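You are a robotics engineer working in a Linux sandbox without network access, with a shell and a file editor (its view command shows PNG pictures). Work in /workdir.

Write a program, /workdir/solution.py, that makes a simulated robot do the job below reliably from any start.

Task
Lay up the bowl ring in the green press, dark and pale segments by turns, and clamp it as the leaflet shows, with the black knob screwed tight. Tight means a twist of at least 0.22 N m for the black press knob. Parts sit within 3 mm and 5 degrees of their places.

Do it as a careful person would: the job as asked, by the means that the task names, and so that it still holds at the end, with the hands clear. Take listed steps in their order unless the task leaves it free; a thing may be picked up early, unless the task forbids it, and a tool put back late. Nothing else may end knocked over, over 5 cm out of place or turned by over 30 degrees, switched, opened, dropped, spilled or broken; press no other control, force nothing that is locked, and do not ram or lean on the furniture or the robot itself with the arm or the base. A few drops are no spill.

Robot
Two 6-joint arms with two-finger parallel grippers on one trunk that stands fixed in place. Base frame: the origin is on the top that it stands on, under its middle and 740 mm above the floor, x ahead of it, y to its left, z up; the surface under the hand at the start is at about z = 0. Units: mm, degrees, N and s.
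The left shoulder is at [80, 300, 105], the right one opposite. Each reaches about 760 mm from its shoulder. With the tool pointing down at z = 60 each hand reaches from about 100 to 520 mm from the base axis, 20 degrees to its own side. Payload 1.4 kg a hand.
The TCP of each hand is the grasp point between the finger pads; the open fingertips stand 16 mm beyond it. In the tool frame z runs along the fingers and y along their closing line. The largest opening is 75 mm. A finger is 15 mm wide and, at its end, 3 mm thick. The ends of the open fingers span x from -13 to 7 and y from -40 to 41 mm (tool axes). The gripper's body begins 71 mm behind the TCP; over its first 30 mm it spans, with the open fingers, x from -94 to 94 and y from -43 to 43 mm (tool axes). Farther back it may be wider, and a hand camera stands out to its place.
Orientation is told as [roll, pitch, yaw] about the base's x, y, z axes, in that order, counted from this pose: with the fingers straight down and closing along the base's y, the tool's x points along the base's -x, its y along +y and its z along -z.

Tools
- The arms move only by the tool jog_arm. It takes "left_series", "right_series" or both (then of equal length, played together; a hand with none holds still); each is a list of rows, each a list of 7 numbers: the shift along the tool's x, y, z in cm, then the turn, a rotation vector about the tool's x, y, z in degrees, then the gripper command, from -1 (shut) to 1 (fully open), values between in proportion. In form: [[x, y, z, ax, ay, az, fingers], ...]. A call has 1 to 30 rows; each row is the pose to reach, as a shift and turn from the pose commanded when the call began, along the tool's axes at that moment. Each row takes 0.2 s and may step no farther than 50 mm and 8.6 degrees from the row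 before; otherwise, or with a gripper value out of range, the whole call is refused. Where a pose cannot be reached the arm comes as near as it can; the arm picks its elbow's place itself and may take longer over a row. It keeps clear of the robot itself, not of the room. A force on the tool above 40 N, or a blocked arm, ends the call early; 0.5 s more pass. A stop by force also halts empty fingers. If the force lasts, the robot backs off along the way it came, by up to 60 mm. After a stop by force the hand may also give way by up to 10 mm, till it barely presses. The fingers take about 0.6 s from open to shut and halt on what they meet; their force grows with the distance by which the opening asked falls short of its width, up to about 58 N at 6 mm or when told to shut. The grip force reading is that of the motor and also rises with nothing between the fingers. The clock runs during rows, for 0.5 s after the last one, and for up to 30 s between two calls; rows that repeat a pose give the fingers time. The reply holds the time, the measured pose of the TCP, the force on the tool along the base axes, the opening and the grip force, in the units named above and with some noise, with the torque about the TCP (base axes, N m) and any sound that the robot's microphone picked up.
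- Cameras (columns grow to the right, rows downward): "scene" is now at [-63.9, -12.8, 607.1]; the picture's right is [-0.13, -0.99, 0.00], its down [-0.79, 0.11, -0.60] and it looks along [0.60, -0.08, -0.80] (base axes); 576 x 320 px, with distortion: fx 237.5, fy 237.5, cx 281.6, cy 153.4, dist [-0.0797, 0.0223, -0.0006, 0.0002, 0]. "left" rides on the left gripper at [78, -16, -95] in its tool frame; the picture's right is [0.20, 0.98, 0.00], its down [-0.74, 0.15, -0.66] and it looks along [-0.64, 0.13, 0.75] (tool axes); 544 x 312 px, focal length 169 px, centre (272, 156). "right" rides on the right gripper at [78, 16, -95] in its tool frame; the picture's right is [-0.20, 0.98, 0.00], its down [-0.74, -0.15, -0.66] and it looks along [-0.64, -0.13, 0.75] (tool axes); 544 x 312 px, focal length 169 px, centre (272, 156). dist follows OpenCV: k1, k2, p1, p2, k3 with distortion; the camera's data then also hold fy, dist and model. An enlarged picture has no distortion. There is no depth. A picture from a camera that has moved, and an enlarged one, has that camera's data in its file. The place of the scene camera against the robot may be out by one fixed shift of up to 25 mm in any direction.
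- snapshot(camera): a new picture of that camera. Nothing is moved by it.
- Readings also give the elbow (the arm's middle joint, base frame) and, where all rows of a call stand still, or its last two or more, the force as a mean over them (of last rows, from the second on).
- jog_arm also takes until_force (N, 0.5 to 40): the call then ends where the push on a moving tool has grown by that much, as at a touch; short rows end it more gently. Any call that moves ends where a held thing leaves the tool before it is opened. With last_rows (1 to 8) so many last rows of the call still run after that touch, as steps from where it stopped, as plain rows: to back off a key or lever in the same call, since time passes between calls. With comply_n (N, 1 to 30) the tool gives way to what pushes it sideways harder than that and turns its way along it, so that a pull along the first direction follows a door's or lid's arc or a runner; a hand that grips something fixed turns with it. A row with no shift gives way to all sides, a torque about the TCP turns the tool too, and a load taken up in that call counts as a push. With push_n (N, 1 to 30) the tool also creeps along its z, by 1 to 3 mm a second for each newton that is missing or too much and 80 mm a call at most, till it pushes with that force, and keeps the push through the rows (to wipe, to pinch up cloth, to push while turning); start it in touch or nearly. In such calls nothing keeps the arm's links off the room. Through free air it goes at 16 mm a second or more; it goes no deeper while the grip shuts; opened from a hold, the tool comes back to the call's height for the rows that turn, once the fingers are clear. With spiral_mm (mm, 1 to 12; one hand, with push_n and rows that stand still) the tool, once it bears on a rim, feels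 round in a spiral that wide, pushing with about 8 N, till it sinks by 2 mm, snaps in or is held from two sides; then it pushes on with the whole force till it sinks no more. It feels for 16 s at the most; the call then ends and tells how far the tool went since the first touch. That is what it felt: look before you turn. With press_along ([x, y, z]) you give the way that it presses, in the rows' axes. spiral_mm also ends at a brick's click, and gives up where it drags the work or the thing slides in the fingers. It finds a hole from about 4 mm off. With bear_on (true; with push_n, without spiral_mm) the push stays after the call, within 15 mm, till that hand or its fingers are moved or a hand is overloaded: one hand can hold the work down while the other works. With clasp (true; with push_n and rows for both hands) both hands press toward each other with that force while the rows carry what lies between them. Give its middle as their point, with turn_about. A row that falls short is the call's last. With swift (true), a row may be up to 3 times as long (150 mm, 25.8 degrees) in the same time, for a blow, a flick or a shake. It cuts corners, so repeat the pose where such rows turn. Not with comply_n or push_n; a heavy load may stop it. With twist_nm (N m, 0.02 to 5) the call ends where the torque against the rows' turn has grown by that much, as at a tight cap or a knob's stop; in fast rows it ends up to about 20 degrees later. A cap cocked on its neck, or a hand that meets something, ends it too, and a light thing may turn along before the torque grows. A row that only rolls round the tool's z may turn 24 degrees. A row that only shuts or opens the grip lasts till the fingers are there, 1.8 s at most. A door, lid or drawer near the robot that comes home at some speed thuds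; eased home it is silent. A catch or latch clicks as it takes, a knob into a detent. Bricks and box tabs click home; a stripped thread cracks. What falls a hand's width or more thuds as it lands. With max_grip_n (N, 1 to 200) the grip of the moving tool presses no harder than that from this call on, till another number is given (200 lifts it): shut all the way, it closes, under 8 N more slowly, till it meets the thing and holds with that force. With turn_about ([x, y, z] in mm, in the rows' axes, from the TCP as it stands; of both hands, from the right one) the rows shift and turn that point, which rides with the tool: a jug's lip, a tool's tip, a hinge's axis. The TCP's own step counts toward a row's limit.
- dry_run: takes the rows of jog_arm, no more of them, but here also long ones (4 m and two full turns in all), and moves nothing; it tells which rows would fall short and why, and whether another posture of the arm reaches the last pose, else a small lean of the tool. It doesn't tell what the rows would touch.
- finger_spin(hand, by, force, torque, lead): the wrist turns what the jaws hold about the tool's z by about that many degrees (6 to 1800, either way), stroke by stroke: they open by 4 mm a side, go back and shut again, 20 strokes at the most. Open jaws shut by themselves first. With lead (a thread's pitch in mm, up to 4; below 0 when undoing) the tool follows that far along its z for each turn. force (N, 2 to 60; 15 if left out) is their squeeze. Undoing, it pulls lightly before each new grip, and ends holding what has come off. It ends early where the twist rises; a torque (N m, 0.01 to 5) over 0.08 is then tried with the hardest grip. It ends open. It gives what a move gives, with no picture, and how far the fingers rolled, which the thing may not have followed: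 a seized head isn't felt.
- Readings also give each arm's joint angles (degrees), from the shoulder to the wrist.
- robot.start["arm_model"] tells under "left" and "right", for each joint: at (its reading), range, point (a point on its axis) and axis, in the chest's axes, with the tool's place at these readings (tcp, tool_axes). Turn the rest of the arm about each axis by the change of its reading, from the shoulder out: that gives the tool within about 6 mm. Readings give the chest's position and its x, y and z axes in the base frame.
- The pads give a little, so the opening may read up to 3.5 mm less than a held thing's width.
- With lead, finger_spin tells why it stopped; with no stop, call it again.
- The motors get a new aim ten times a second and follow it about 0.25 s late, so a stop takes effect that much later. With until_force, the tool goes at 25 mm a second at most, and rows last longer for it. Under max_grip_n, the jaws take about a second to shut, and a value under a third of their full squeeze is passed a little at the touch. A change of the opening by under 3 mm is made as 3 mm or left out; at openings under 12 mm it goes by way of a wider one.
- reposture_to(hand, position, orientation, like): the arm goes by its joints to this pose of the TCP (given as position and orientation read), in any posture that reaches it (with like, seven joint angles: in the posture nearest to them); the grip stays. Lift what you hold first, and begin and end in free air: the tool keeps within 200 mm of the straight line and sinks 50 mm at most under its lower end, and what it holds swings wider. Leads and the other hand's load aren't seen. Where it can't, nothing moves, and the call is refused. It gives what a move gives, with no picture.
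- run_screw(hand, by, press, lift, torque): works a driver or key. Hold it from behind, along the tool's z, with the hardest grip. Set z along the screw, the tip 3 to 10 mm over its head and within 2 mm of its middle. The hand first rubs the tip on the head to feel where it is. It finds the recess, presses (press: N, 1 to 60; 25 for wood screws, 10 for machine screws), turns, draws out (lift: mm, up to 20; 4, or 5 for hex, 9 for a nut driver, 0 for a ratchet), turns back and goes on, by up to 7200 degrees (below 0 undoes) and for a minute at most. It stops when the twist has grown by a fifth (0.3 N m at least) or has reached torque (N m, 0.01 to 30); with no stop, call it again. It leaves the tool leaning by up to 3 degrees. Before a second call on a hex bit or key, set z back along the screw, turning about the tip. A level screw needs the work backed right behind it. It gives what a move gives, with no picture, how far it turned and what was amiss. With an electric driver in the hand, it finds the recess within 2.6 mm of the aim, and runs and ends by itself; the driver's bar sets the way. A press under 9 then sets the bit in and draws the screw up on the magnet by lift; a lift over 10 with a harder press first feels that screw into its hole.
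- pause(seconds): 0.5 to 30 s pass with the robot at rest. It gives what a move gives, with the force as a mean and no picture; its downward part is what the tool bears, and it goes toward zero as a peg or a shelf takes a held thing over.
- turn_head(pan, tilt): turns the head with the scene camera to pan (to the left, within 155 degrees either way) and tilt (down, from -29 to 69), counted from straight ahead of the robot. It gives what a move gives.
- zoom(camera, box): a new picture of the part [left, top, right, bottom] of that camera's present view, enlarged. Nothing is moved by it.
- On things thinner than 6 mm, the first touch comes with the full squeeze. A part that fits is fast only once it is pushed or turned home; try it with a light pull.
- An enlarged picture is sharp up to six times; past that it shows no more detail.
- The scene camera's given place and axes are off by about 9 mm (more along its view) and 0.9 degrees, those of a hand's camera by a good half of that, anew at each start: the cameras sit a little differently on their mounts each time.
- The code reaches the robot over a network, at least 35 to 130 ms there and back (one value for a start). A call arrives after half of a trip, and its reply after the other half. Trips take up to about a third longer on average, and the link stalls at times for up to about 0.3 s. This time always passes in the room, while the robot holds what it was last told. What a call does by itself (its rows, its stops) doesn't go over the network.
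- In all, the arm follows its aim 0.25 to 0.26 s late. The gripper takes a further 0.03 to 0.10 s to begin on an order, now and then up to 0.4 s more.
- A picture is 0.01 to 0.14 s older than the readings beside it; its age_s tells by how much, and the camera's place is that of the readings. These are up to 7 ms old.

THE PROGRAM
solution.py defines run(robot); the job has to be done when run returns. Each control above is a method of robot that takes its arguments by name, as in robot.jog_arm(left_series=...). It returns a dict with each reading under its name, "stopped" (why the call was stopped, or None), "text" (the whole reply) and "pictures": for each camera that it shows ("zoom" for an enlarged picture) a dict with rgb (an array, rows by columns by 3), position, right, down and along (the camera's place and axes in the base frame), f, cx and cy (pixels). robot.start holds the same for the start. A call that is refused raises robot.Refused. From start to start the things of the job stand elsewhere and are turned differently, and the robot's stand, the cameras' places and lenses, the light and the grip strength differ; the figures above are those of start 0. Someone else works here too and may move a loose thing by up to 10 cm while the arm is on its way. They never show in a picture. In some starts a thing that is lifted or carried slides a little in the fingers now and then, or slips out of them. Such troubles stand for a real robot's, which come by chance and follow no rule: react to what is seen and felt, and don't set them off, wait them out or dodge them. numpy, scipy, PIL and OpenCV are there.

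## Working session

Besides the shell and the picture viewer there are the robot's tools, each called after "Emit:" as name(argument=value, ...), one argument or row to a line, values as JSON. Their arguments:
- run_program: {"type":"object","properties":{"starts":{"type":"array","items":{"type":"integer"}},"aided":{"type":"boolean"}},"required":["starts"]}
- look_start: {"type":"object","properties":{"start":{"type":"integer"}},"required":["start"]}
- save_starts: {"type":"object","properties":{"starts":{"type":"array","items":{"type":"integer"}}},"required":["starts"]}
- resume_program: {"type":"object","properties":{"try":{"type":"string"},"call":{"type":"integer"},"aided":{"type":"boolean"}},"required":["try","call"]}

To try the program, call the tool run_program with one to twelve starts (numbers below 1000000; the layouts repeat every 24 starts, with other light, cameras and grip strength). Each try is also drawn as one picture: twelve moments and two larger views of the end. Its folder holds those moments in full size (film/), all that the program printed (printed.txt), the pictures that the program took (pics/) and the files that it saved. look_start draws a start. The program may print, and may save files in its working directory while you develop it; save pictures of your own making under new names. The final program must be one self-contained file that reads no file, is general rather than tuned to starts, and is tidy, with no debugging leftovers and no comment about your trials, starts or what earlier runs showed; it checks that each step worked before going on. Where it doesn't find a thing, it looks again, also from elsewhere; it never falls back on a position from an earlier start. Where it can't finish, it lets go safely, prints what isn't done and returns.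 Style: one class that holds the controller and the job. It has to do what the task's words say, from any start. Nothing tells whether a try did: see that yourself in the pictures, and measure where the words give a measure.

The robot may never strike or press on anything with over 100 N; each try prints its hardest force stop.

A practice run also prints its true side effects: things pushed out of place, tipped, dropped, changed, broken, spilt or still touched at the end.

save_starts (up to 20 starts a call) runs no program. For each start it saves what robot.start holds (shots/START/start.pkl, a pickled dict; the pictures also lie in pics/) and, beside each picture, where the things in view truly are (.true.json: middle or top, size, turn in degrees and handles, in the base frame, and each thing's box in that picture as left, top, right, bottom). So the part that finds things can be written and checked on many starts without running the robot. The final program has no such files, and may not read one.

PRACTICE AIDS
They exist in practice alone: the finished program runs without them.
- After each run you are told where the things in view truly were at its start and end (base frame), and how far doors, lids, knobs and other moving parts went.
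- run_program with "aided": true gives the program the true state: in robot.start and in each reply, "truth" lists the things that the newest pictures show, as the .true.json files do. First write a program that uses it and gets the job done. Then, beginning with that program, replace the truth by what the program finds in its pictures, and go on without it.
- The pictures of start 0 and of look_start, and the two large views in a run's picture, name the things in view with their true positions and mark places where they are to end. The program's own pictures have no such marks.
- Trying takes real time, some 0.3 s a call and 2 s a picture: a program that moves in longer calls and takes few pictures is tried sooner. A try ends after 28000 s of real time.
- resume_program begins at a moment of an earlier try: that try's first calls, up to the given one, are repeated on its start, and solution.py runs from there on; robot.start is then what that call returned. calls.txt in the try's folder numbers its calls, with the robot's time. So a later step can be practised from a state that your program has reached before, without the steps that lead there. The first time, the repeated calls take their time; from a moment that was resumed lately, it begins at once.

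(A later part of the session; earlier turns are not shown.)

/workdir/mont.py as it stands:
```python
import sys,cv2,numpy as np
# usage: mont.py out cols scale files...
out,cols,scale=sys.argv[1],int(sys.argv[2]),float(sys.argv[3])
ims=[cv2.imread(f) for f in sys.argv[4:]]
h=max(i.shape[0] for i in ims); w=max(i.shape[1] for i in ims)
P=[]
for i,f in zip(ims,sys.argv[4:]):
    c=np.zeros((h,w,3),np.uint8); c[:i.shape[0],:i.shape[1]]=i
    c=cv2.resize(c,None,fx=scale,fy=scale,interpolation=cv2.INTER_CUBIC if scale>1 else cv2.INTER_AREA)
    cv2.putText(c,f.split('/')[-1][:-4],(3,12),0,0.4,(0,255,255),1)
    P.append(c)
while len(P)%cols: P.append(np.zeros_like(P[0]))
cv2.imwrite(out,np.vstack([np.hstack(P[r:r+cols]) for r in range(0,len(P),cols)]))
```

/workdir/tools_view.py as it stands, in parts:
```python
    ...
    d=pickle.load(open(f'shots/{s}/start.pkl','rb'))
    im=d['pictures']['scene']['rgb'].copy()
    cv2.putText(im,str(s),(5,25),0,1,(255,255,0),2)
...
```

View /workdir/tmp/m.png

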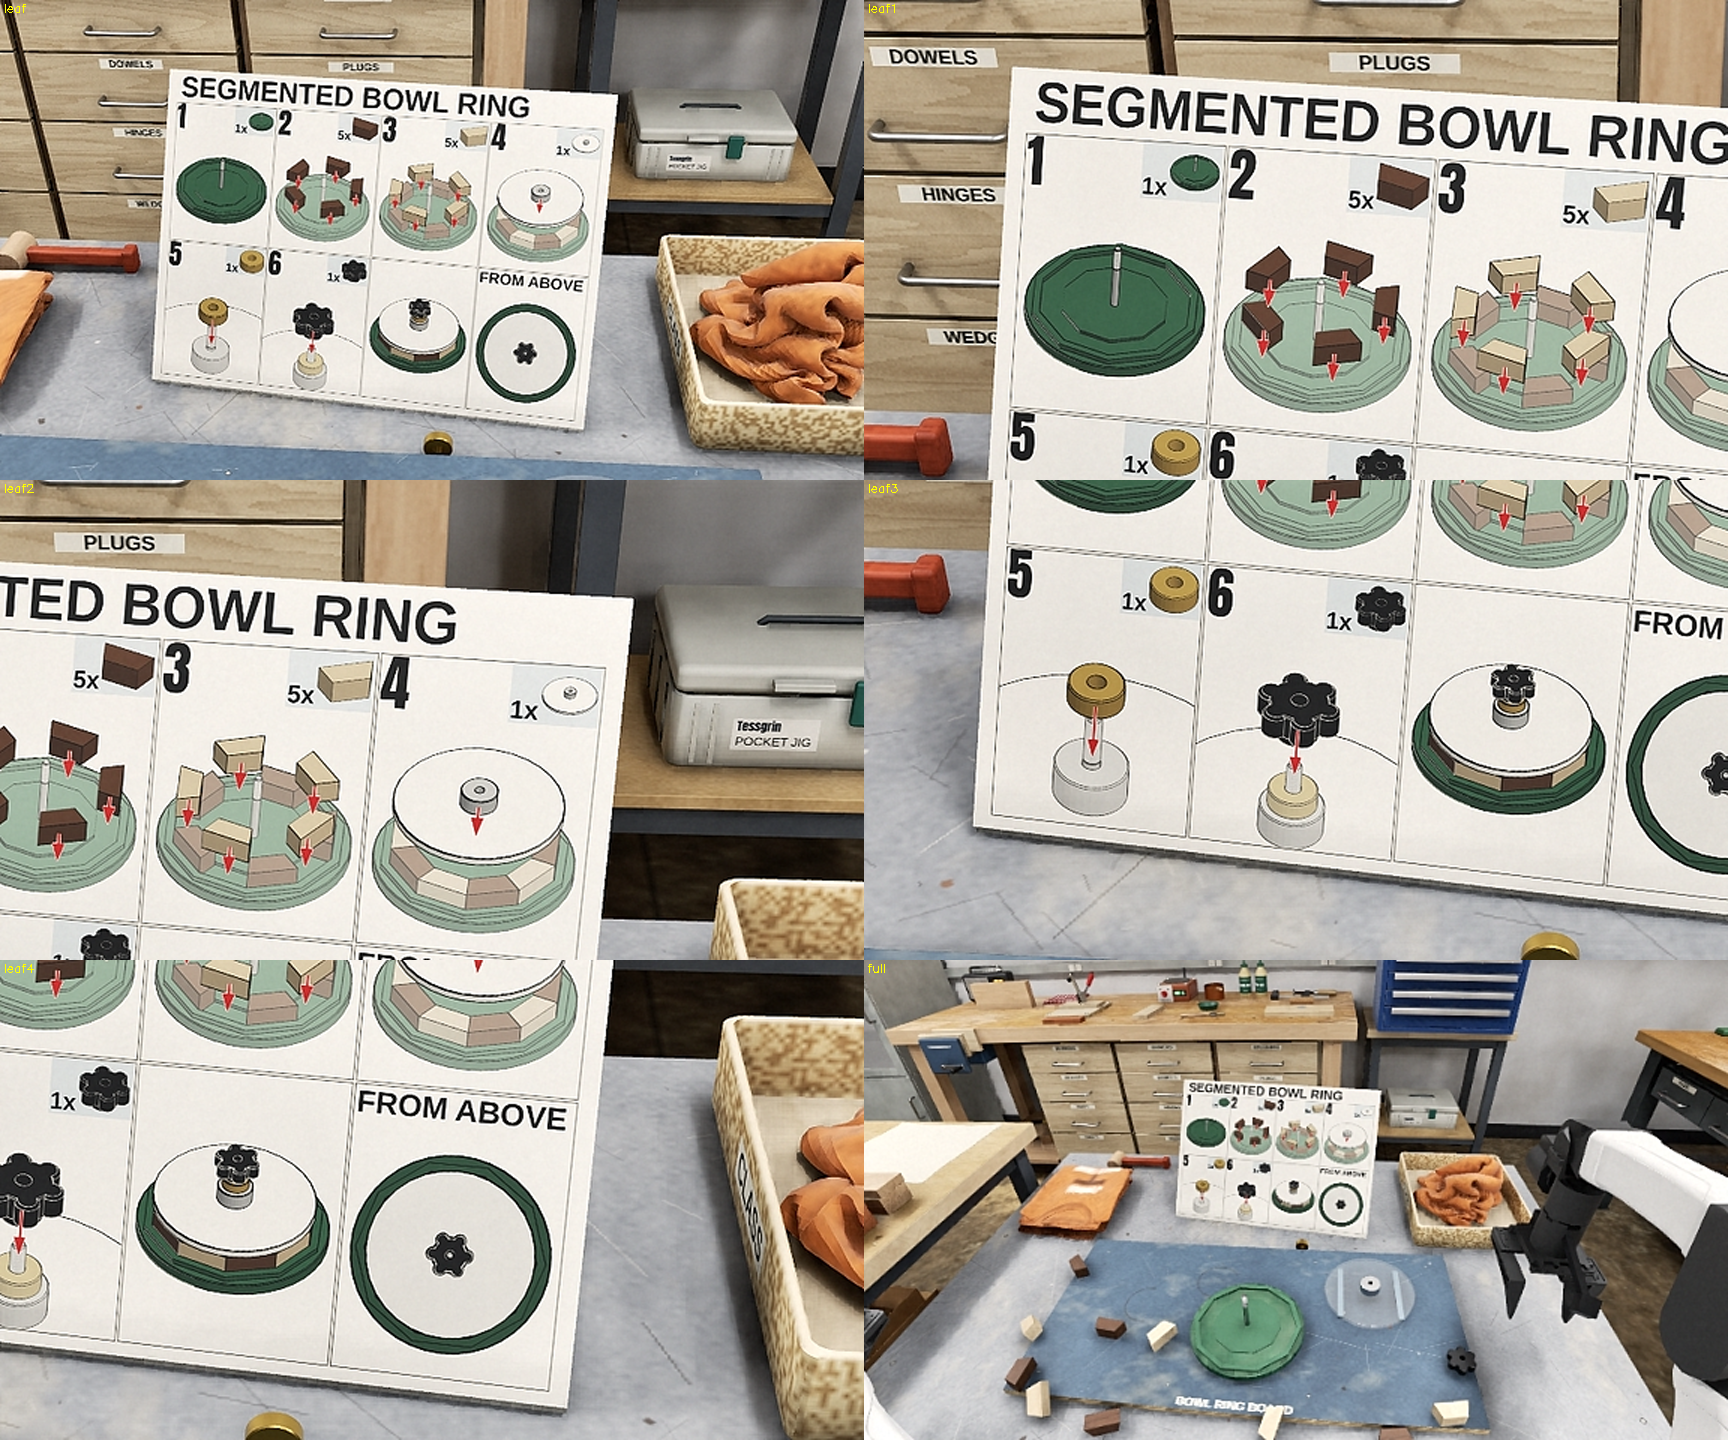

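View /workdir/tmp/m2.png

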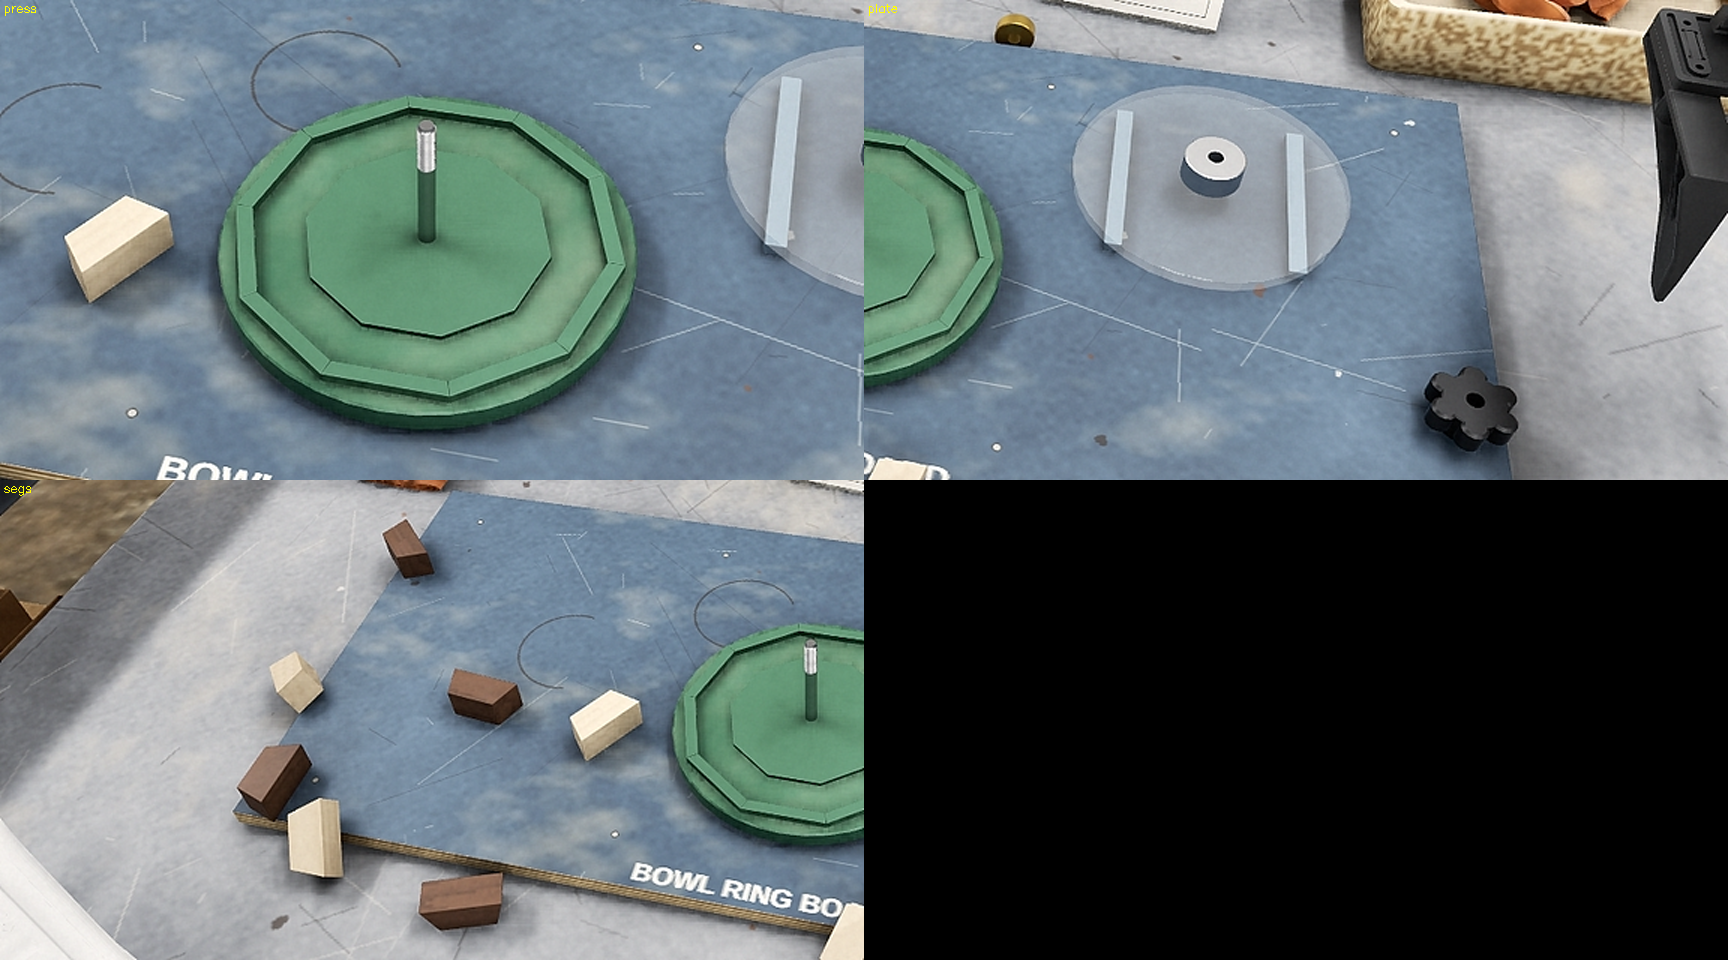

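```bash
cd /workdir; python3 - <<'E'
import json,glob,pickle
import numpy as np
for s in range(24):
    seen={}
    for c in ['scene','left','right']:
        for t in json.load(open(f'/workdir/shots/{s}/pics/000_{c}.true.json'))['things']:
            seen[(t['name'],tuple(t['centre']))]=t
    d=pickle.load(open(f'shots/{s}/start.pkl','rb'))
    pl=[t for t in seen.values() if 'plate' in t['name']]
    print('==',s,'L',d['left_position'],d['left_orientation'][2],'R',d['right_position'],d['right_orientation'][2],'head',d['head pan, tilt'], 'plate',pl[0]['centre'] if pl else None, pl[0]['yaw'] if pl else None, 'nseg',sum('segment' in t['name'] for t in seen.values()))
    o=[]
    for (n,c),t in seen.items():
        if any(k in n for k in ['segment','collar','knob']):
            o.append(f"{n.split()[0][:3]}({c[0]:.0f},{c[1]:.0f},{c[2]:.0f})"+(f" T{t['tilt']}" if t['tilt'] else ''))
        elif 'ring press' in n: o.append(f'PRESS{c} {t["yaw"]}')
    print('    ',' '.join(o))
E
```

```text
== 0 L [397.2, 292.9, 112.7] 0.2 R [398.5, -293.3, 120.8] -0.4 head [-7.6, 52.9] plate [460.0, -420.0, 33.0] -90.0 nseg 9
     wal(280,80,25) map(280,5,25) wal(257,-66,25) map(346,123,25) wal(372,26,25) map(346,-70,25) wal(520,87,25) map(275,-370,25) map(247,-512,25) bra(515,-111,19) bla(400,-565,25) PRESS(370.0, -220.0, 57.0) -90.0
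== 1 L [398.0, 292.8, 113.7] 0.5 R [398.8, -293.7, 121.7] -0.5 head [-18.8, 53.4] plate [460.0, -420.0, 33.0] -90.0 nseg 9
     wal(280,80,25) map(205,28,11) wal(234,-162,25) map(346,80,25) wal(332,27,25) map(346,-70,25) wal(412,80,25) map(202,-307,11) map(249,-560,25) bra(408,-52,19) bla(355,-530,25) PRESS(370.0, -220.0, 57.0) -90.0
== 2 L [196.3, 626.8, 111.2] 1.1 R [397.8, -293.4, 121.6] -0.3 head [12.7, 48.3] plate [510.0, -70.0, 33.0] -90.0 nseg 10
     wal(302,459,25) map(268,412,19) T33 wal(251,306,11) T90 map(389,493,20) T26 wal(396,355,25) map(392,266,25) wal(528,474,25) map(268,75,21) T26 wal(261,-90,11) map(295,-169,25) bra(633,55,13) T90 bla(376,-198,25)
== 3 L [398.7, 293.6, 112.4] 0.5 R [180.7, -528.9, 121.6] -0.9 head [-12.2, 52.0] plate [510.0, -420.0, 33.0] -90.0 nseg 10
     wal(291,88,25) map(330,5,25) wal(262,-38,19) T21 map(409,97,25) wal(396,5,25) map(396,-70,25) wal(523,109,25) map(284,-384,25) wal(255,-483,11) map(329,-544,25) bra(581,-149,19) bla(445,-558,25)
== 4 L [398.0, 293.8, 112.8] 0.5 R [398.0, -293.2, 121.2] -0.4 head [-16.3, 51.9] plate [460.0, -420.0, 33.0] -90.0 nseg 10
     wal(280,80,25) map(251,18,25) wal(280,-70,25) map(395,103,25) wal(392,5,25) map(328,-46,25) wal(509,95,25) map(275,-370,25) wal(272,-471,25) map(282,-542,25) bra(551,-74,19) bla(392,-549,25) PRESS(370.0, -220.0, 57.0) -90.0
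== 5 L [198.5, 624.2, 106.6] 1.0 R [398.8, -294.2, 121.4] -0.6 head [13.4, 54.1] plate [510.0, -70.0, 33.0] -90.0 nseg 10
     wal(326,506,11) T90 map(260,414,11) wal(267,332,19) T33 map(454,474,25) wal(386,422,25) map(396,280,25) wal(523,463,25) map(256,-23,11) wal(325,-95,25) map(258,-127,11) T90 bra(596,41,19) bla(453,-212,25)
== 6 L [209.4, 622.0, 107.3] 1.0 R [398.1, -294.5, 121.9] 1.1 head [2.1, 54.5] plate [510.0, -70.0, 33.0] -90.0 nseg 10
     wal(342,439,25) map(251,402,11) T90 wal(318,308,25) map(412,447,25) wal(398,375,25) map(396,280,25) wal(491,471,25) map(253,-8,11) T90 wal(342,-110,25) map(325,-201,25) bra(514,324,19) bla(405,-180,25)
== 7 L [397.5, 293.1, 112.8] 0.1 R [183.2, -528.7, 121.6] -1.0 head [-13.2, 52.6] plate [510.0, -420.0, 33.0] -90.0 nseg 10
     wal(312,109,25) map(330,5,25) wal(261,-69,11) map(388,123,25) wal(396,5,25) map(382,-93,25) wal(529,41,25) map(291,-375,25) wal(325,-445,25) map(344,-514,25) bra(605,-262,19) bla(405,-530,25)
== 8 L [397.5, 292.9, 109.9] 0.3 R [398.0, -292.7, 121.0] -0.3 head [10.6, 53.3] plate [510.0, -70.0, 33.0] -90.0 nseg 10
     wal(255,448,11) T90 map(326,344,25) wal(251,308,11) map(396,430,25) wal(439,351,25) map(383,323,25) wal(470,468,25) map(248,-83,11) T90 wal(325,-95,25) map(325,-170,25) bra(560,333,19) bla(439,-231,18) T50 PRESS(420.0, 130.0, 57.0) -90.0
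== 9 L [397.5, 293.5, 112.1] 0.3 R [398.6, -293.3, 121.0] -0.5 head [-27.6, 55.9] plate [460.0, -420.0, 33.0] -90.0 nseg 9
     wal(211,39,19) T20 map(280,5,25) wal(251,-85,25) map(345,109,25) wal(358,-1,25) map(346,-70,25) wal(442,123,25) wal(216,-484,19) T32 map(260,-594,11) T90 bra(519,-173,19) bla(387,-563,25) PRESS(370.0, -220.0, 57.0) -90.0
== 10 L [397.3, 293.7, 110.3] 0.3 R [398.8, -293.3, 120.9] -0.2 head [12.0, 48.2] plate [510.0, -70.0, 33.0] -90.0 nseg 10
     wal(305,456,25) map(282,367,25) wal(245,299,11) T90 map(396,430,25) wal(396,355,25) map(377,283,25) wal(480,455,25) map(287,-30,25) wal(339,-94,25) map(319,-200,25) bra(627,123,13) T51 bla(447,-241,20) T90 PRESS(420.0, 130.0, 57.0) -90.0
== 11 L [397.7, 294.2, 112.8] 0.3 R [397.9, -293.6, 121.7] -0.5 head [-23.3, 60.6] plate [460.0, -420.0, 33.0] -90.0 nseg 10
     wal(203,38,11) map(280,5,25) wal(197,-53,11) T90 map(368,93,25) wal(379,17,25) map(346,-70,25) wal(421,102,25) map(206,-290,11) T90 wal(275,-445,25) map(260,-504,25) bra(512,-10,19) bla(355,-530,25) PRESS(370.0, -220.0, 57.0) -90.0
== 12 L [397.7, 294.0, 106.4] 0.3 R [398.2, -293.6, 120.4] -0.5 head [-20.9, 64.9] plate [410.0, -420.0, 33.0] -90.0 nseg 9
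     wal(151,49,11) T90 map(162,-16,11) wal(164,-108,19) T28 map(286,105,25) wal(296,5,25) map(296,-70,25) wal(361,113,25) map(243,-354,25) map(155,-484,11) T90 bra(471,-245,19) bla(276,-561,25) PRESS(320.0, -220.0, 57.0) -90.0
== 13 L [398.3, 293.7, 112.6] 0.5 R [176.0, -531.2, 122.0] -0.9 head [-29.6, 55.4] plate [510.0, -420.0, 33.0] -90.0 nseg 10
     wal(265,55,19) T23 map(292,-27,25) wal(255,-80,11) T90 map(371,77,25) wal(396,5,25) map(396,-70,25) wal(512,89,25) map(325,-370,25) wal(251,-489,11) T90 map(325,-520,25) bra(517,-84,19) bla(455,-539,25)
== 14 L [397.5, 293.4, 113.2] 0.4 R [398.4, -294.3, 121.6] 0.5 head [3.8, 58.1] plate [510.0, -70.0, 33.0] -90.0 nseg 10
     wal(309,442,25) map(330,355,25) wal(261,303,18) T23 map(433,465,25) wal(405,397,25) map(396,280,25) wal(521,431,25) map(283,59,25) wal(325,-95,25) map(255,-110,11) bra(561,330,19) bla(407,-205,25) PRESS(420.0, 130.0, 57.0) -90.0
== 15 L [398.2, 293.5, 113.3] 0.4 R [398.2, -293.8, 121.4] -0.2 head [2.7, 44.3] plate [510.0, -70.0, 33.0] -90.0 nseg 10
     wal(335,513,11) T90 map(254,389,11) T90 wal(258,276,11) map(396,430,25) wal(396,355,25) map(396,280,25) wal(471,407,25) map(254,-45,11) wal(325,-95,25) map(304,-232,21) T26 bra(613,98,19) bla(433,-199,25) PRESS(420.0, 130.0, 57.0) -90.0
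== 16 L [202.5, 622.8, 107.4] 1.3 R [398.7, -293.4, 121.2] -0.2 head [10.2, 61.2] plate [510.0, -70.0, 33.0] -90.0 nseg 10
     wal(266,459,19) T28 map(268,404,20) T27 wal(238,320,11) T90 map(396,430,25) wal(396,355,25) map(386,288,25) wal(493,421,25) map(325,-20,25) wal(268,-72,21) T25 map(289,-230,20) T37 bra(608,344,19) bla(376,-135,25)
== 17 L [397.8, 293.1, 113.1] 0.3 R [398.1, -293.5, 121.3] -0.3 head [12.2, 58.8] plate [510.0, -70.0, 33.0] -90.0 nseg 10
     wal(304,430,25) map(264,361,18) T28 wal(339,303,25) map(370,508,11) T90 wal(438,366,25) map(396,280,25) wal(477,469,25) map(254,-3,11) wal(254,-114,11) map(311,-206,25) bra(562,96,19) bla(423,-203,25) PRESS(420.0, 130.0, 57.0) -90.0
== 18 L [397.6, 292.9, 112.8] 0.3 R [398.2, -293.5, 121.4] -0.2 head [18.3, 47.6] plate [510.0, -70.0, 33.0] -90.0 nseg 10
     wal(301,447,25) map(330,355,25) wal(253,308,11) map(373,443,25) wal(439,406,25) map(396,280,25) wal(466,470,25) map(250,-21,11) T90 wal(311,-97,25) map(328,-195,25) bra(567,78,19) bla(387,-132,25) PRESS(420.0, 130.0, 57.0) -90.0
== 19 L [397.6, 293.8, 113.5] 0.2 R [170.3, -533.1, 121.9] -0.9 head [-28.9, 47.0] plate [510.0, -420.0, 33.0] -90.0 nseg 10
     wal(298,41,25) map(294,-24,25) wal(286,-87,25) map(386,82,25) wal(419,8,25) map(396,-70,25) wal(524,52,25) map(341,-419,25) wal(248,-458,11) T90 map(325,-520,25) bra(593,-212,19) bla(418,-566,25)
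== 20 L [396.6, 292.9, 113.4] 0.3 R [170.2, -533.1, 121.6] -0.8 head [-6.6, 52.3] plate [460.0, -420.0, 33.0] -90.0 nseg 10
     wal(280,80,25) map(196,49,11) T90 wal(234,-81,25) map(337,111,25) wal(336,47,25) map(326,-97,25) wal(475,82,25) map(217,-385,20) T24 wal(275,-445,25) map(291,-511,25) bra(561,-109,19) bla(390,-566,25)
== 21 L [398.2, 293.1, 111.9] 0.4 R [399.3, -293.1, 121.0] -0.2 head [-33.9, 51.4] plate [460.0, -420.0, 33.0] -90.0 nseg 9
     wal(280,80,25) map(258,17,25) wal(280,-70,25) map(328,90,25) wal(386,20,25) map(323,-68,25) wal(486,146,19) T23 map(282,-348,25) map(260,-522,25) bra(556,-39,19) bla(387,-537,25) PRESS(370.0, -220.0, 57.0) -90.0
== 22 L [398.7, 292.9, 112.3] 0.4 R [398.4, -293.6, 121.0] -0.6 head [4.3, 48.5] plate [510.0, -70.0, 33.0] -90.0 nseg 9
     map(337,386,25) wal(259,309,11) map(396,430,25) wal(416,362,25) map(396,280,25) wal(467,492,19) T32 map(256,38,11) wal(292,-100,25) map(294,-215,25) bra(606,271,19) bla(396,-234,13) T15 PRESS(420.0, 130.0, 57.0) -90.0
== 23 L [397.9, 293.1, 112.6] 0.3 R [398.2, -293.6, 121.1] -0.3 head [5.0, 61.2] plate [510.0, -70.0, 33.0] -90.0 nseg 10
     wal(294,472,25) map(287,367,25) wal(264,314,19) T30 map(379,492,21) T25 wal(396,355,25) map(396,280,25) wal(475,405,25) map(293,-22,25) wal(325,-95,25) map(312,-233,19) T30 bra(549,88,19) bla(379,-208,25) PRESS(420.0, 130.0, 57.0) -90.0
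```

View /workdir/tmp/grid1.png

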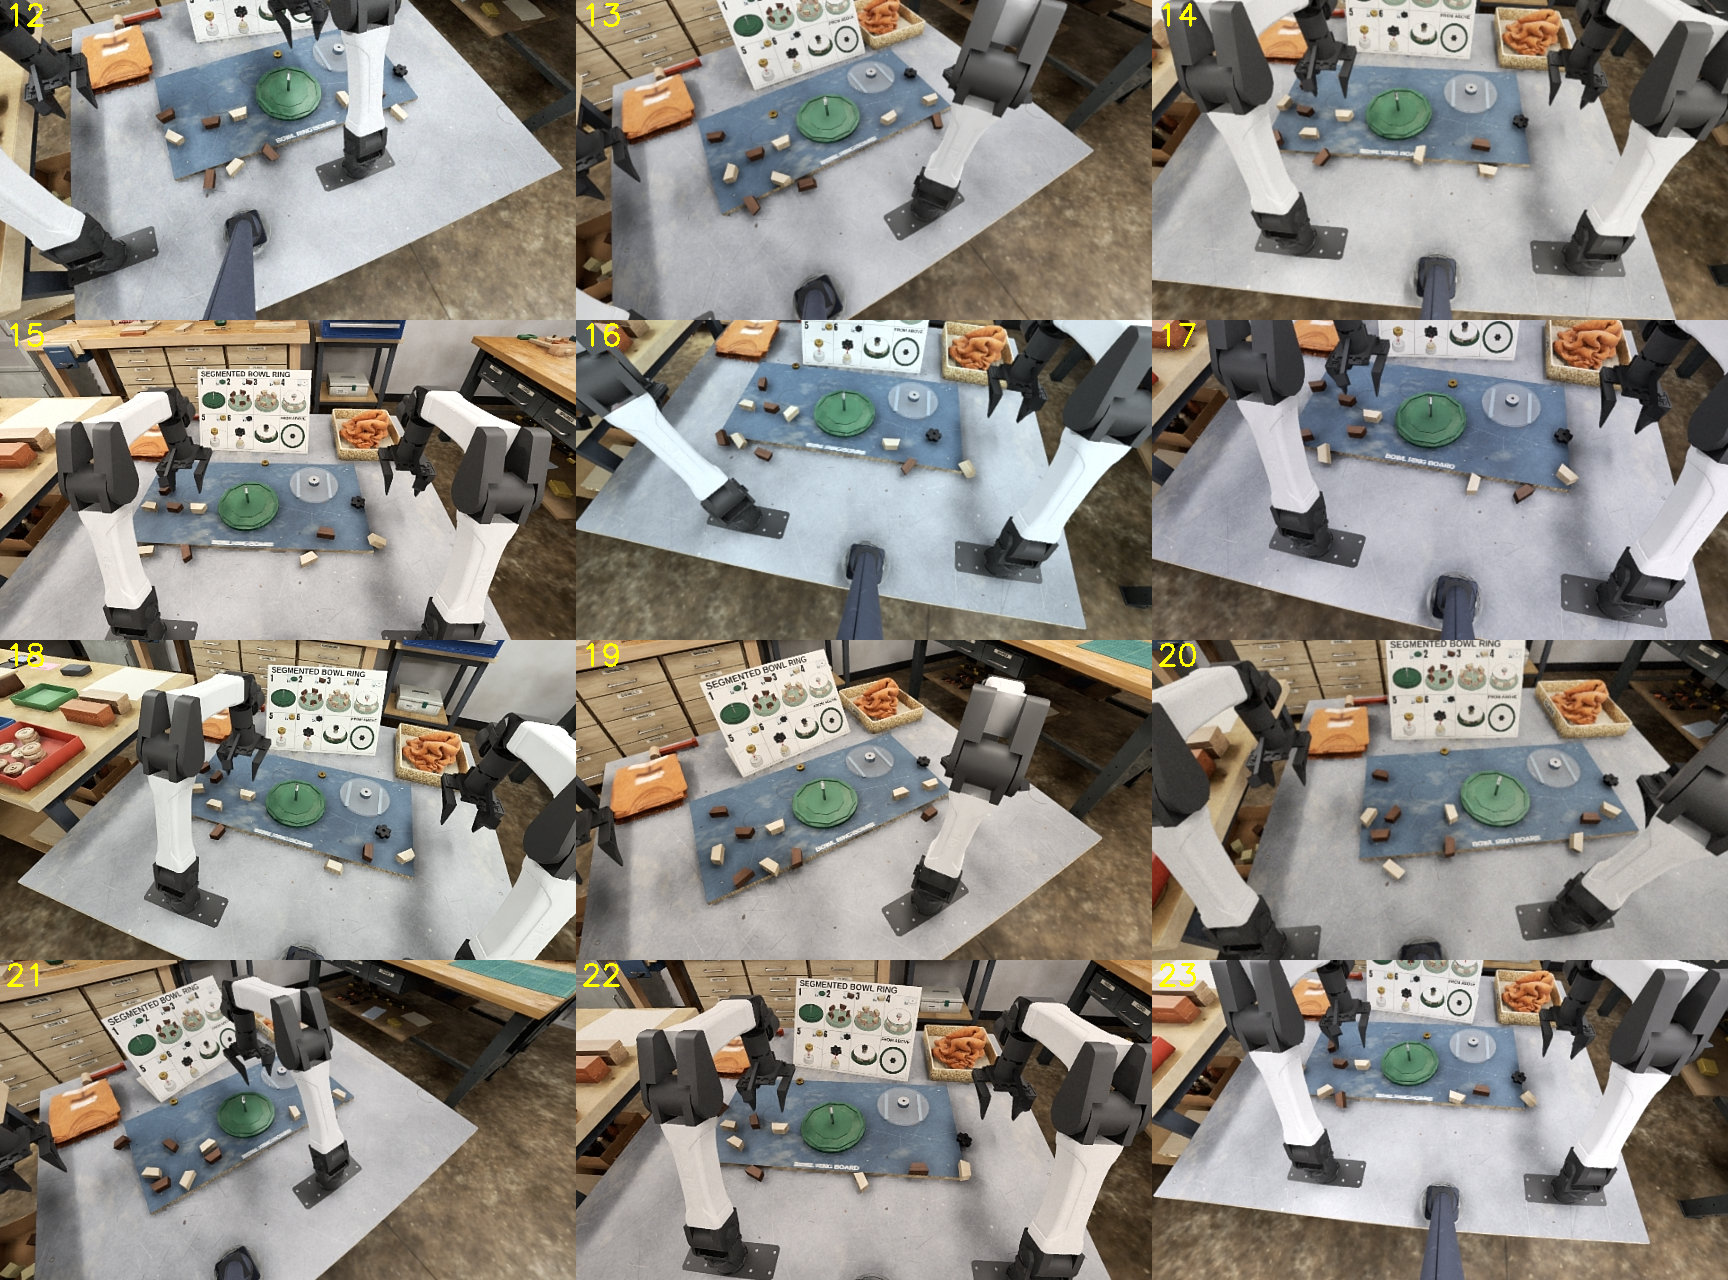

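View /workdir/runs/003_start2/film.png

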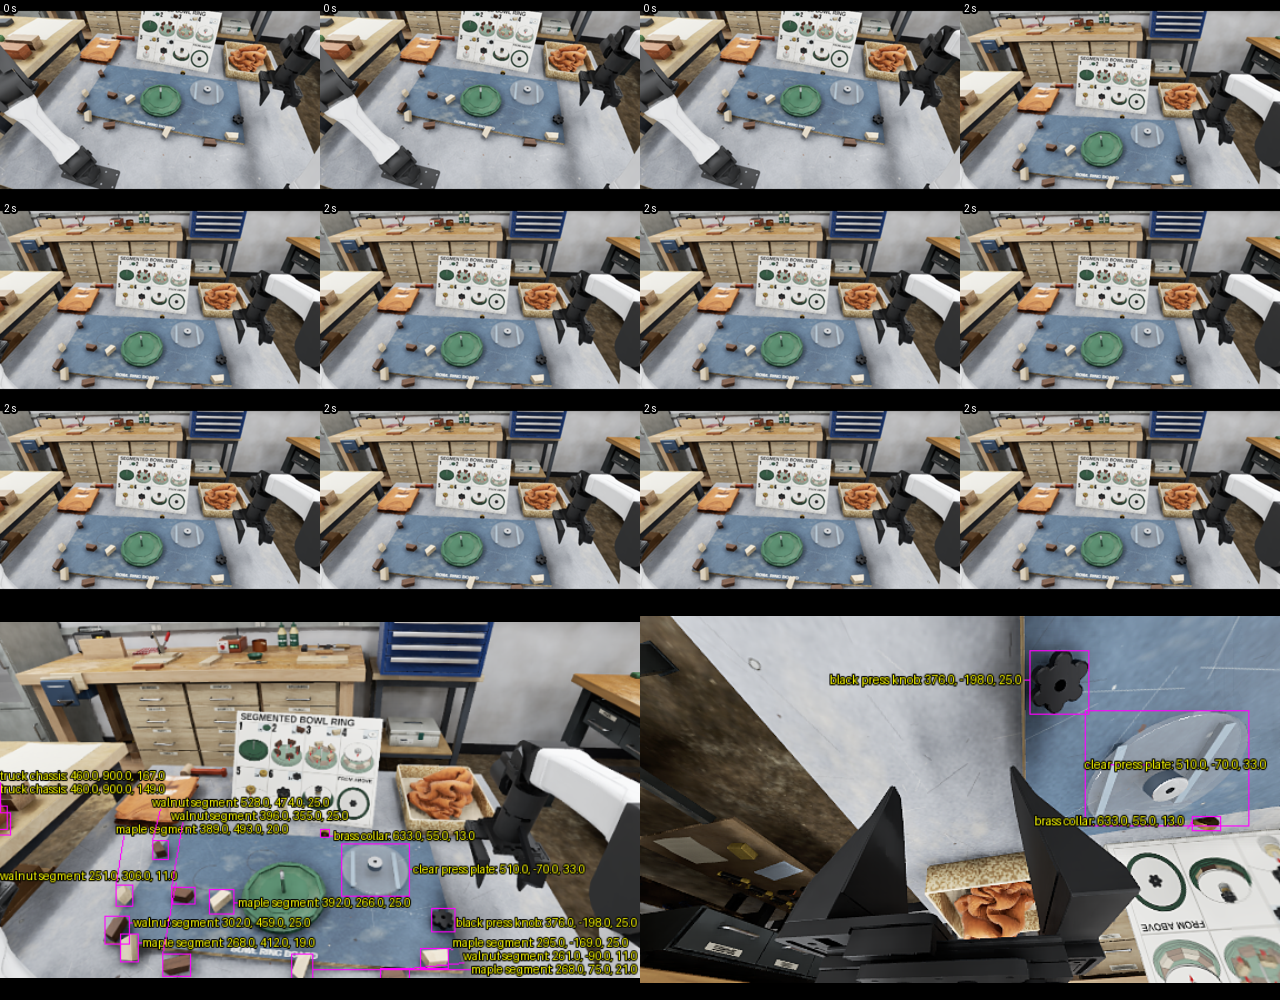

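```bash
cd /workdir; cat > solution.py <<'E'
import numpy as np, cv2, time, os, sys
def run(robot):
    print(os.getcwd(), os.path.exists('/workdir/mont.py'), os.cpu_count(), sys.version, [a for a in dir(robot) if not a.startswith('_')])
    def show(n,r,t0):
        print('---',n,'real %.2f'%(time.time()-t0),'pics',list(r['pictures'].keys()), [k for k in r.keys()] if n=='a' else '')
        print('\n'.join(l for l in r['text'].split('\n') if not l.startswith(('left_','chest'))))
    t0=time.time(); show('a',robot.jog_arm(right_series=[[0,0,0,0,0,0,1]]*2),t0)
    t0=time.time(); show('up',robot.jog_arm(right_series=[[0,0,-2,0,0,0,1]]),t0)
    t0=time.time(); show('pause',robot.pause(seconds=2),t0)
    t0=time.time(); show('dry',robot.dry_run(right_series=[[-10,0,0,0,0,0,1],[-20,0,0,0,0,0,1],[0,0,-20,0,0,0,1]]),t0)
    t0=time.time(); show('rep',robot.reposture_to(hand='right',position=[330,-330,130],orientation=[0,0,0]),t0)
    t0=time.time(); show('pause',robot.pause(seconds=1),t0)
    t0=time.time(); r=robot.snapshot(camera='right'); show('snap',r,t0)
    t0=time.time(); r=robot.zoom(camera='right',box=[136,60,408,216]); show('zoom',r,t0); print({k:v for k,v in r['pictures']['zoom'].items() if k!='rgb'})
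    t0=time.time(); r=robot.jog_arm(right_series=[[0,0,0,0,0,0,-0.4]]); show('close',r,t0)
    t0=time.time(); r=robot.zoom(camera='right',box=[136,60,408,216]); 
    t0=time.time(); r=robot.jog_arm(right_series=[[0,0,0,0,0,0,-1]]); show('close',r,t0)
    t0=time.time(); r=robot.zoom(camera='right',box=[136,60,408,216]); 
    t0=time.time(); r=robot.jog_arm(right_series=[[0,0,1*k,0,0,0,-1] for k in range(1,14)],until_force=8); show('touch',r,t0)
    t0=time.time(); r=robot.zoom(camera='right',box=[136,60,408,216]); 
    t0=time.time(); r=robot.jog_arm(right_series=[[0,0,-2*k,0,0,0,1] for k in range(1,5)]); show('up',r,t0)
    t0=time.time(); r=robot.reposture_to(hand='right',position=[330,-50,130],orientation=[0,0,0]); show('rep',r,t0)
    t0=time.time(); r=robot.reposture_to(hand='left',position=[300,150,110],orientation=[-50,0,0]); show('rep',r,t0)
    r=robot.snapshot(camera='left')
    r=robot.snapshot(camera='scene')
    t0=time.time(); x=np.random.rand(500,500)
    for i in range(50): x@x
    print('cpu',time.time()-t0)
E
```

```text
(no output)
```

Emit:
run_program(
  starts=[0],
  aided=true,
)

```text
start 0: the program ran to its end; ended at 19 s after 19 calls; force stops 0; side effects: none; picture: runs/004_start0/film.png
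truly, at the start (base frame, mm): walnut segment middle [280.0, 80.0, 25.0], turned -90.0 degrees; maple segment middle [280.0, 5.0, 25.0], turned 90.0 degrees; walnut segment middle [257.0, -66.0, 25.0], turned 91.0 degrees; maple segment middle [346.0, 123.0, 25.0], turned -38.0 degrees; walnut segment middle [372.0, 26.0, 25.0], turned -4.0 degrees; maple segment middle [346.0, -70.0, 25.0], turned -90.0 degrees; walnut segment middle [520.0, 87.0, 25.0], turned -1.0 degrees; maple segment middle [275.0, -370.0, 25.0], turned -82.0 degrees; maple segment middle [247.0, -512.0, 25.0], turned -140.0 degrees; clear press plate middle [460.0, -420.0, 33.0], turned -90.0 degrees; brass collar middle [515.0, -111.0, 19.0], turned 126.0 degrees; black press knob middle [400.0, -565.0, 25.0], turned -176.0 degrees; ring press middle [370.0, -220.0, 57.0], turned -90.0 degrees; bowl ring board middle [400.0, -220.0, 11.0], turned -90.0 degrees; truck chassis middle [410.0, 550.0, 149.0], turned 92.0 degrees; truck chassis middle [410.0, 550.0, 167.0], turned 91.0 degrees
truly, at the end (base frame, mm): walnut segment middle [280.0, 80.0, 25.0], turned -90.0 degrees; maple segment middle [280.0, 5.0, 25.0], turned 90.0 degrees; walnut segment middle [257.0, -66.0, 25.0], turned 90.0 degrees; maple segment middle [346.0, 123.0, 25.0], turned -38.0 degrees; walnut segment middle [372.0, 26.0, 25.0], turned -4.0 degrees; maple segment middle [346.0, -70.0, 25.0], turned -90.0 degrees; walnut segment middle [520.0, 87.0, 25.0], turned -2.0 degrees; maple segment middle [275.0, -370.0, 25.0], turned -82.0 degrees; walnut segment middle [242.0, -435.0, 25.0], turned -166.0 degrees; maple segment middle [247.0, -512.0, 25.0], turned -140.0 degrees; clear press plate middle [460.0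, -420.0, 33.0], turned -90.0 degrees; brass collar middle [515.0, -111.0, 19.0], turned 126.0 degrees; black press knob middle [400.0, -565.0, 25.0], turned -176.0 degrees; ring press middle [370.0, -220.0, 57.0], turned -90.0 degrees; bowl ring board middle [400.0, -220.0, 11.0], turned -90.0 degrees; large toy wheel middle [133.0, 477.0, 151.0], turned 89.0 degrees
]
right_mean force: [2.95, 0.0, 1.8]
right_wrist_torque: [0.02, 0.0, -0.08]
right_opening: 22.5
right_finger_force: 0.0
right_joint angles: [-5.4, 10.0, 0.0, 92.3, 78.2, 89.2, -4.8]
right_elbow: [126.0, -306.0, 365.1]
right joints allow a turn about the tool's z of: [130.0, -120.0]
head pan, tilt: [-7.6, 52.9]
--- close real 1.59 pics [] 
t: 9.0
right_position: [330.6, -327.0, 131.4]
right_orientation: [0.8, 0.5, -0.6]
right_ft_force: [2.8, 0.1, 1.2]
right_mean force: [2.7, 0.14, 1.45]
right_wrist_torque: [0.03, 0.06, -0.03]
right_opening: 0.0
right_finger_force: 44.9
right_joint angles: [-5.4, 10.0, 0.0, 92.3, 78.2, 89.2, -4.8]
right_elbow: [126.0, -306.0, 365.1]
right joints allow a turn about the tool's z of: [130.0, -120.0]
head pan, tilt: [-7.6, 52.9]
--- touch real 6.14 pics [] 
t: 14.7
right_position: [330.1, -326.6, 29.5]
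right_orientation: [0.7, -0.5, -0.5]
right_ft_force: [-0.1, 0.6, 2.7]
right_wrist_torque: [0.0, -0.04, 0.0]
right_opening: 0.0
right_finger_force: 44.1
right_joint angles: [-5.3, 12.8, 0.0, 112.4, 54.3, 89.2, -4.8]
right_elbow: [137.9, -307.1, 362.1]
right joints allow a turn about the tool's z of: [130.0, -120.0]
head pan, tilt: [-7.6, 52.9]
stopped in row 13 (right hand): the force on the tool changed by as much as was asked; the commanded pose now lies on the row's line, as far along as the tool got
--- up real 1.98 pics [] 
t: 16.0
right_position: [333.3, -333.2, 98.4]
right_orientation: [-0.9, 0.5, 0.1]
right_ft_force: [0.6, -0.4, -2.2]
right_wrist_torque: [-0.02, -0.02, 0.07]
right_opening: 75.0
right_finger_force: 0.0
right_joint angles: [-5.5, 10.9, 0.0, 98.8, 70.8, 90.9, -5.6]
right_elbow: [129.0, -307.1, 364.0]
right joints allow a turn about the tool's z of: [130.0, -120.0]
head pan, tilt: [-7.6, 52.9]
--- rep real 1.89 pics [] 
t: 17.3
right_position: [329.7, -46.7, 130.2]
right_orientation: [1.3, -1.5, 3.6]
right_ft_force: [-4.9, -2.7, -2.9]
right_wrist_torque: [0.0, -0.05, 0.01]
right_opening: 75.0
right_finger_force: 0.1
right_joint angles: [39.1, 28.7, 0.0, 67.0, 82.3, 89.8, 35.5]
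right_elbow: [174.0, -206.9, 337.0]
head pan, tilt: [-7.6, 52.9]
--- rep real 1.64 pics [] 
t: 18.5
right_position: [327.0, -49.8, 131.9]
right_orientation: [0.6, -0.5, 1.2]
right_ft_force: [-5.4, -3.9, -3.6]
right_wrist_torque: [0.05, -0.04, 0.04]
right_opening: 75.0
right_finger_force: 0.1
right_joint angles: [38.8, 28.7, 0.0, 66.8, 83.7, 89.8, 37.7]
right_elbow: [174.1, -207.8, 336.1]
head pan, tilt: [-7.6, 52.9]
cpu 0.286909818649292
```

```bash
cd /workdir; R=$(ls -d runs/* | tail -1); echo $R; cat $R/printed.txt | cut -c1-600; ls $R/pics; cat $R/calls.txt | cut -c1-200
```

```text
runs/004_start0
/workdir/runs/004_start0 True 2 3.13.15 (main, Aug  5 2026, 12:25:43) [GCC 15.3.0] ['Refused', 'start']
--- a real 1.13 pics [] ['stopped', 'text', 't', 'left_position', 'left_orientation', 'left_ft_force', 'left_mean force', 'left_wrist_torque', 'left_opening', 'left_finger_force', 'left_joint angles', 'left_elbow', 'right_position', 'right_orientation', 'right_ft_force', 'right_mean force', 'right_wrist_torque', 'right_opening', 'right_finger_force', 'right_joint angles', 'right_elbow', "right joints allow a turn about the tool's z of", 'chest position', 'chest axes', 'head pan, tilt', 'truth', 'pictures']
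t: 1.0
right_position: [398.6, -293.0, 120.8]
right_orientation: [0.9, 1.1, -0.4]
right_ft_force: [-0.1, -0.3, 0.3]
right_mean force: [-0.03, 0.08, -0.04]
right_wrist_torque: [0.03, 0.0, -0.02]
right_opening: 75.0
right_finger_force: 0.1
right_joint angles: [0.6, 25.9, 0.0, 73.8, 81.4, 89.1, 1.0]
right_elbow: [194.9, -299.0, 342.2]
right joints allow a turn about the tool's z of: [120.0, -120.0]
head pan, tilt: [-7.6, 52.9]
--- up real 1.18 pics [] 
t: 1.8
right_position: [399.2, -293.6, 138.1]
right_orientation: [0.9, 0.5, -0.5]
right_ft_force: [-3.8, 1.0, -2.0]
right_wrist_torque: [-0.02, -0.04, -0.04]
right_opening: 75.0
right_finger_force: 0.1
right_joint angles: [0.5, 26.0, 0.0, 69.7, 84.9, 89.1, 1.0]
right_elbow: [196.0, -299.2, 342.0]
right joints allow a turn about the tool's z of: [120.0, -120.0]
head pan, tilt: [-7.6, 52.9]
--- pause real 2.89 pics [] 
t: 4.3
right_position: [396.8, -293.8, 139.0]
right_orientation: [0.9, 1.1, -0.5]
right_ft_force: [-4.4, 1.1, -3.1]
right_mean force: [-4.17, 0.29, -2.59]
right_wrist_torque: [0.02, -0.06, -0.01]
right_opening: 75.0
right_finger_force: 0.1
right_joint angles: [0.5, 26.0, 0.0, 69.6, 85.5, 89.1, 1.0]
right_elbow: [196.0, -299.2, 342.0]
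head pan, tilt: [-7.6, 52.9]
--- dry real 0.34 pics [] 
right hand would fall short: row 1, 2, 3 (row 1: joint 4 at its end (1 is at the shoulder); short by 81.0 mm and 0.0 degrees; no clear posture reaches the last pose from here)
--- rep real 1.48 pics [] 
t: 5.4
right_position: [326.5, -326.3, 133.5]
right_orientation: [0.9, 1.5, -1.1]
right_ft_force: [2.0, 0.9, 2.1]
right_wrist_torque: [0.05, 0.08, -0.06]
right_opening: 75.0
right_finger_force: 0.1
right_joint angles: [-5.4, 10.0, 0.0, 92.0, 79.5, 89.2, -4.3]
right_elbow: [126.0, -306.0, 365.1]
head pan, tilt: [-7.6, 52.9]
--- pause real 2.61 pics [] 
t: 7.0
right_position: [330.8, -326.9, 131.5]
right_orientation: [0.8, 0.4, -0.6]
right_ft_force: [3.2, 0.6, 1.5]
right_mean force: [2.72, 0.24, 1.88]
right_wrist_torque: [0.0, 0.05, -0.05]
right_opening: 75.0
right_finger_force: 0.0
right_joint angles: [-5.4, 10.0, 0.0, 92.3, 78.2, 89.2, -4.8]
right_elbow: [126.0, -306.0, 365.1]
head pan, tilt: [-7.6, 52.9]
--- snap real 0.92 pics ['right'] 
taken
--- zoom real 0.62 pics ['zoom'] 
2.00 times; it has an f, cx and cy of its own
{'position': array([ 253.9, -311.6,  226.4]), 'right': array([0.2125, 0.9771, 0.0111]), 'down': array([ 0.7421, -0.1688,  0.6487]), 'along': array([ 0.6357, -0.1296, -0.761 ]), 'f': 338.3, 'cx': 272.0, 'cy': 192.0, 'age_s': 0.048}
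--- close real 0.96 pics [] 
t: 8.0
right_position: [330.7, -326.9, 131.5]
right_orientation: [0.8, 0.5, -0.6]
right_ft_force: [2.8, -0.5, 1.4]
right_mean force: [2.95, 0.0, 1.8]
right_wrist_torque: [0.02, 0.0, -0.08]
right_opening: 22.5
right_finger_force: 0.0
right_joint angles: [-5.4, 10.0, 0.0, 92.3, 78.2, 89.2, -4.8]
right_elbow: [126.0, -306.0, 365.1]
right joints allow a turn about the tool's z of: [130.0, -120.0]
head pan, tilt: [-7.6, 52.9]
--- close real 1.59 pics [] 
t: 9.0
right_position: [330.6, -327.0, 131.4]
right_orientation: [0.8, 0.5, -0.6]
right_ft_force: [2.8, 0.1, 1.2]
right_mean force: [2.7, 0.14, 1.45]
right_wrist_torque: [0.03, 0.06, -0.03]
right_opening: 0.0
right_finger_force: 44.9
right_joint angles: [-5.4, 10.0, 0.0, 92.3, 78.2, 89.2, -4.8]
right_elbow: [126.0, -306.0, 365.1]
right joints allow a turn about the tool's z of: [130.0, -120.0]
head pan, tilt: [-7.6, 52.9]
--- touch real 6.14 pics [] 
t: 14.7
right_position: [330.1, -326.6, 29.5]
right_orientation: [0.7, -0.5, -0.5]
right_ft_force: [-0.1, 0.6, 2.7]
right_wrist_torque: [0.0, -0.04, 0.0]
right_opening: 0.0
right_finger_force: 44.1
right_joint angles: [-5.3, 12.8, 0.0, 112.4, 54.3, 89.2, -4.8]
right_elbow: [137.9, -307.1, 362.1]
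right joints allow a turn about the tool's z of: [130.0, -120.0]
head pan, tilt: [-7.6, 52.9]
stopped in row 13 (right hand): the force on the tool changed by as much as was asked; the commanded pose now lies on the row's line, as far along as the tool got
--- up real 1.98 pics [] 
t: 16.0
right_position: [333.3, -333.2, 98.4]
right_orientation: [-0.9, 0.5, 0.1]
right_ft_force: [0.6, -0.4, -2.2]
right_wrist_torque: [-0.02, -0.02, 0.07]
right_opening: 75.0
right_finger_force: 0.0
right_joint angles: [-5.5, 10.9, 0.0, 98.8, 70.8, 90.9, -5.6]
right_elbow: [129.0, -307.1, 364.0]
right joints allow a turn about the tool's z of: [130.0, -120.0]
head pan, tilt: [-7.6, 52.9]
--- rep real 1.89 pics [] 
t: 17.3
right_position: [329.7, -46.7, 130.2]
right_orientation: [1.3, -1.5, 3.6]
right_ft_force: [-4.9, -2.7, -2.9]
right_wrist_torque: [0.0, -0.05, 0.01]
right_opening: 75.0
right_finger_force: 0.1
right_joint angles: [39.1, 28.7, 0.0, 67.0, 82.3, 89.8, 35.5]
right_elbow: [174.0, -206.9, 337.0]
head pan, tilt: [-7.6, 52.9]
--- rep real 1.64 pics [] 
t: 18.5
right_position: [327.0, -49.8, 131.9]
right_orientation: [0.6, -0.5, 1.2]
right_ft_force: [-5.4, -3.9, -3.6]
right_wrist_torque: [0.05, -0.04, 0.04]
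right_opening: 75.0
right_finger_force: 0.1
right_joint angles: [38.8, 28.7, 0.0, 66.8, 83.7, 89.8, 37.7]
right_elbow: [174.1, -207.8, 336.1]
head pan, tilt: [-7.6, 52.9]
cpu 0.286909818649292
000_left.json
000_left.png
000_right.json
000_right.png
000_scene.json
000_scene.png
008_right.json
008_right.png
009_zoom.json
009_zoom.png
011_zoom.json
011_zoom.png
013_zoom.json
013_zoom.png
016_zoom.json
016_zoom.png
020_left.json
020_left.png
021_scene.json
021_scene.png
1 1.0 s jog_arm
2 1.8 s jog_arm
3 4.3 s pause
4 4.4 s dry_run
5 5.4 s reposture_to
6 7.0 s pause
7 7.0 s snapshot
8 7.0 s zoom
9 8.0 s jog_arm
10 8.1 s zoom
11 9.0 s jog_arm
12 9.1 s zoom
13 14.7 s jog_arm
14 14.7 s zoom
15 16.0 s jog_arm
16 17.3 s reposture_to
17 18.5 s reposture_to
18 18.5 s snapshot
19 18.6 s snapshot
```

```bash
cd /workdir; R=runs/004_start0/pics; python3 mont.py tmp/m.png 2 1.6 $R/008_right.png $R/009_zoom.png $R/011_zoom.png $R/013_zoom.png $R/016_zoom.png $R/020_left.png $R/021_scene.png
```

```text
(no output)
```

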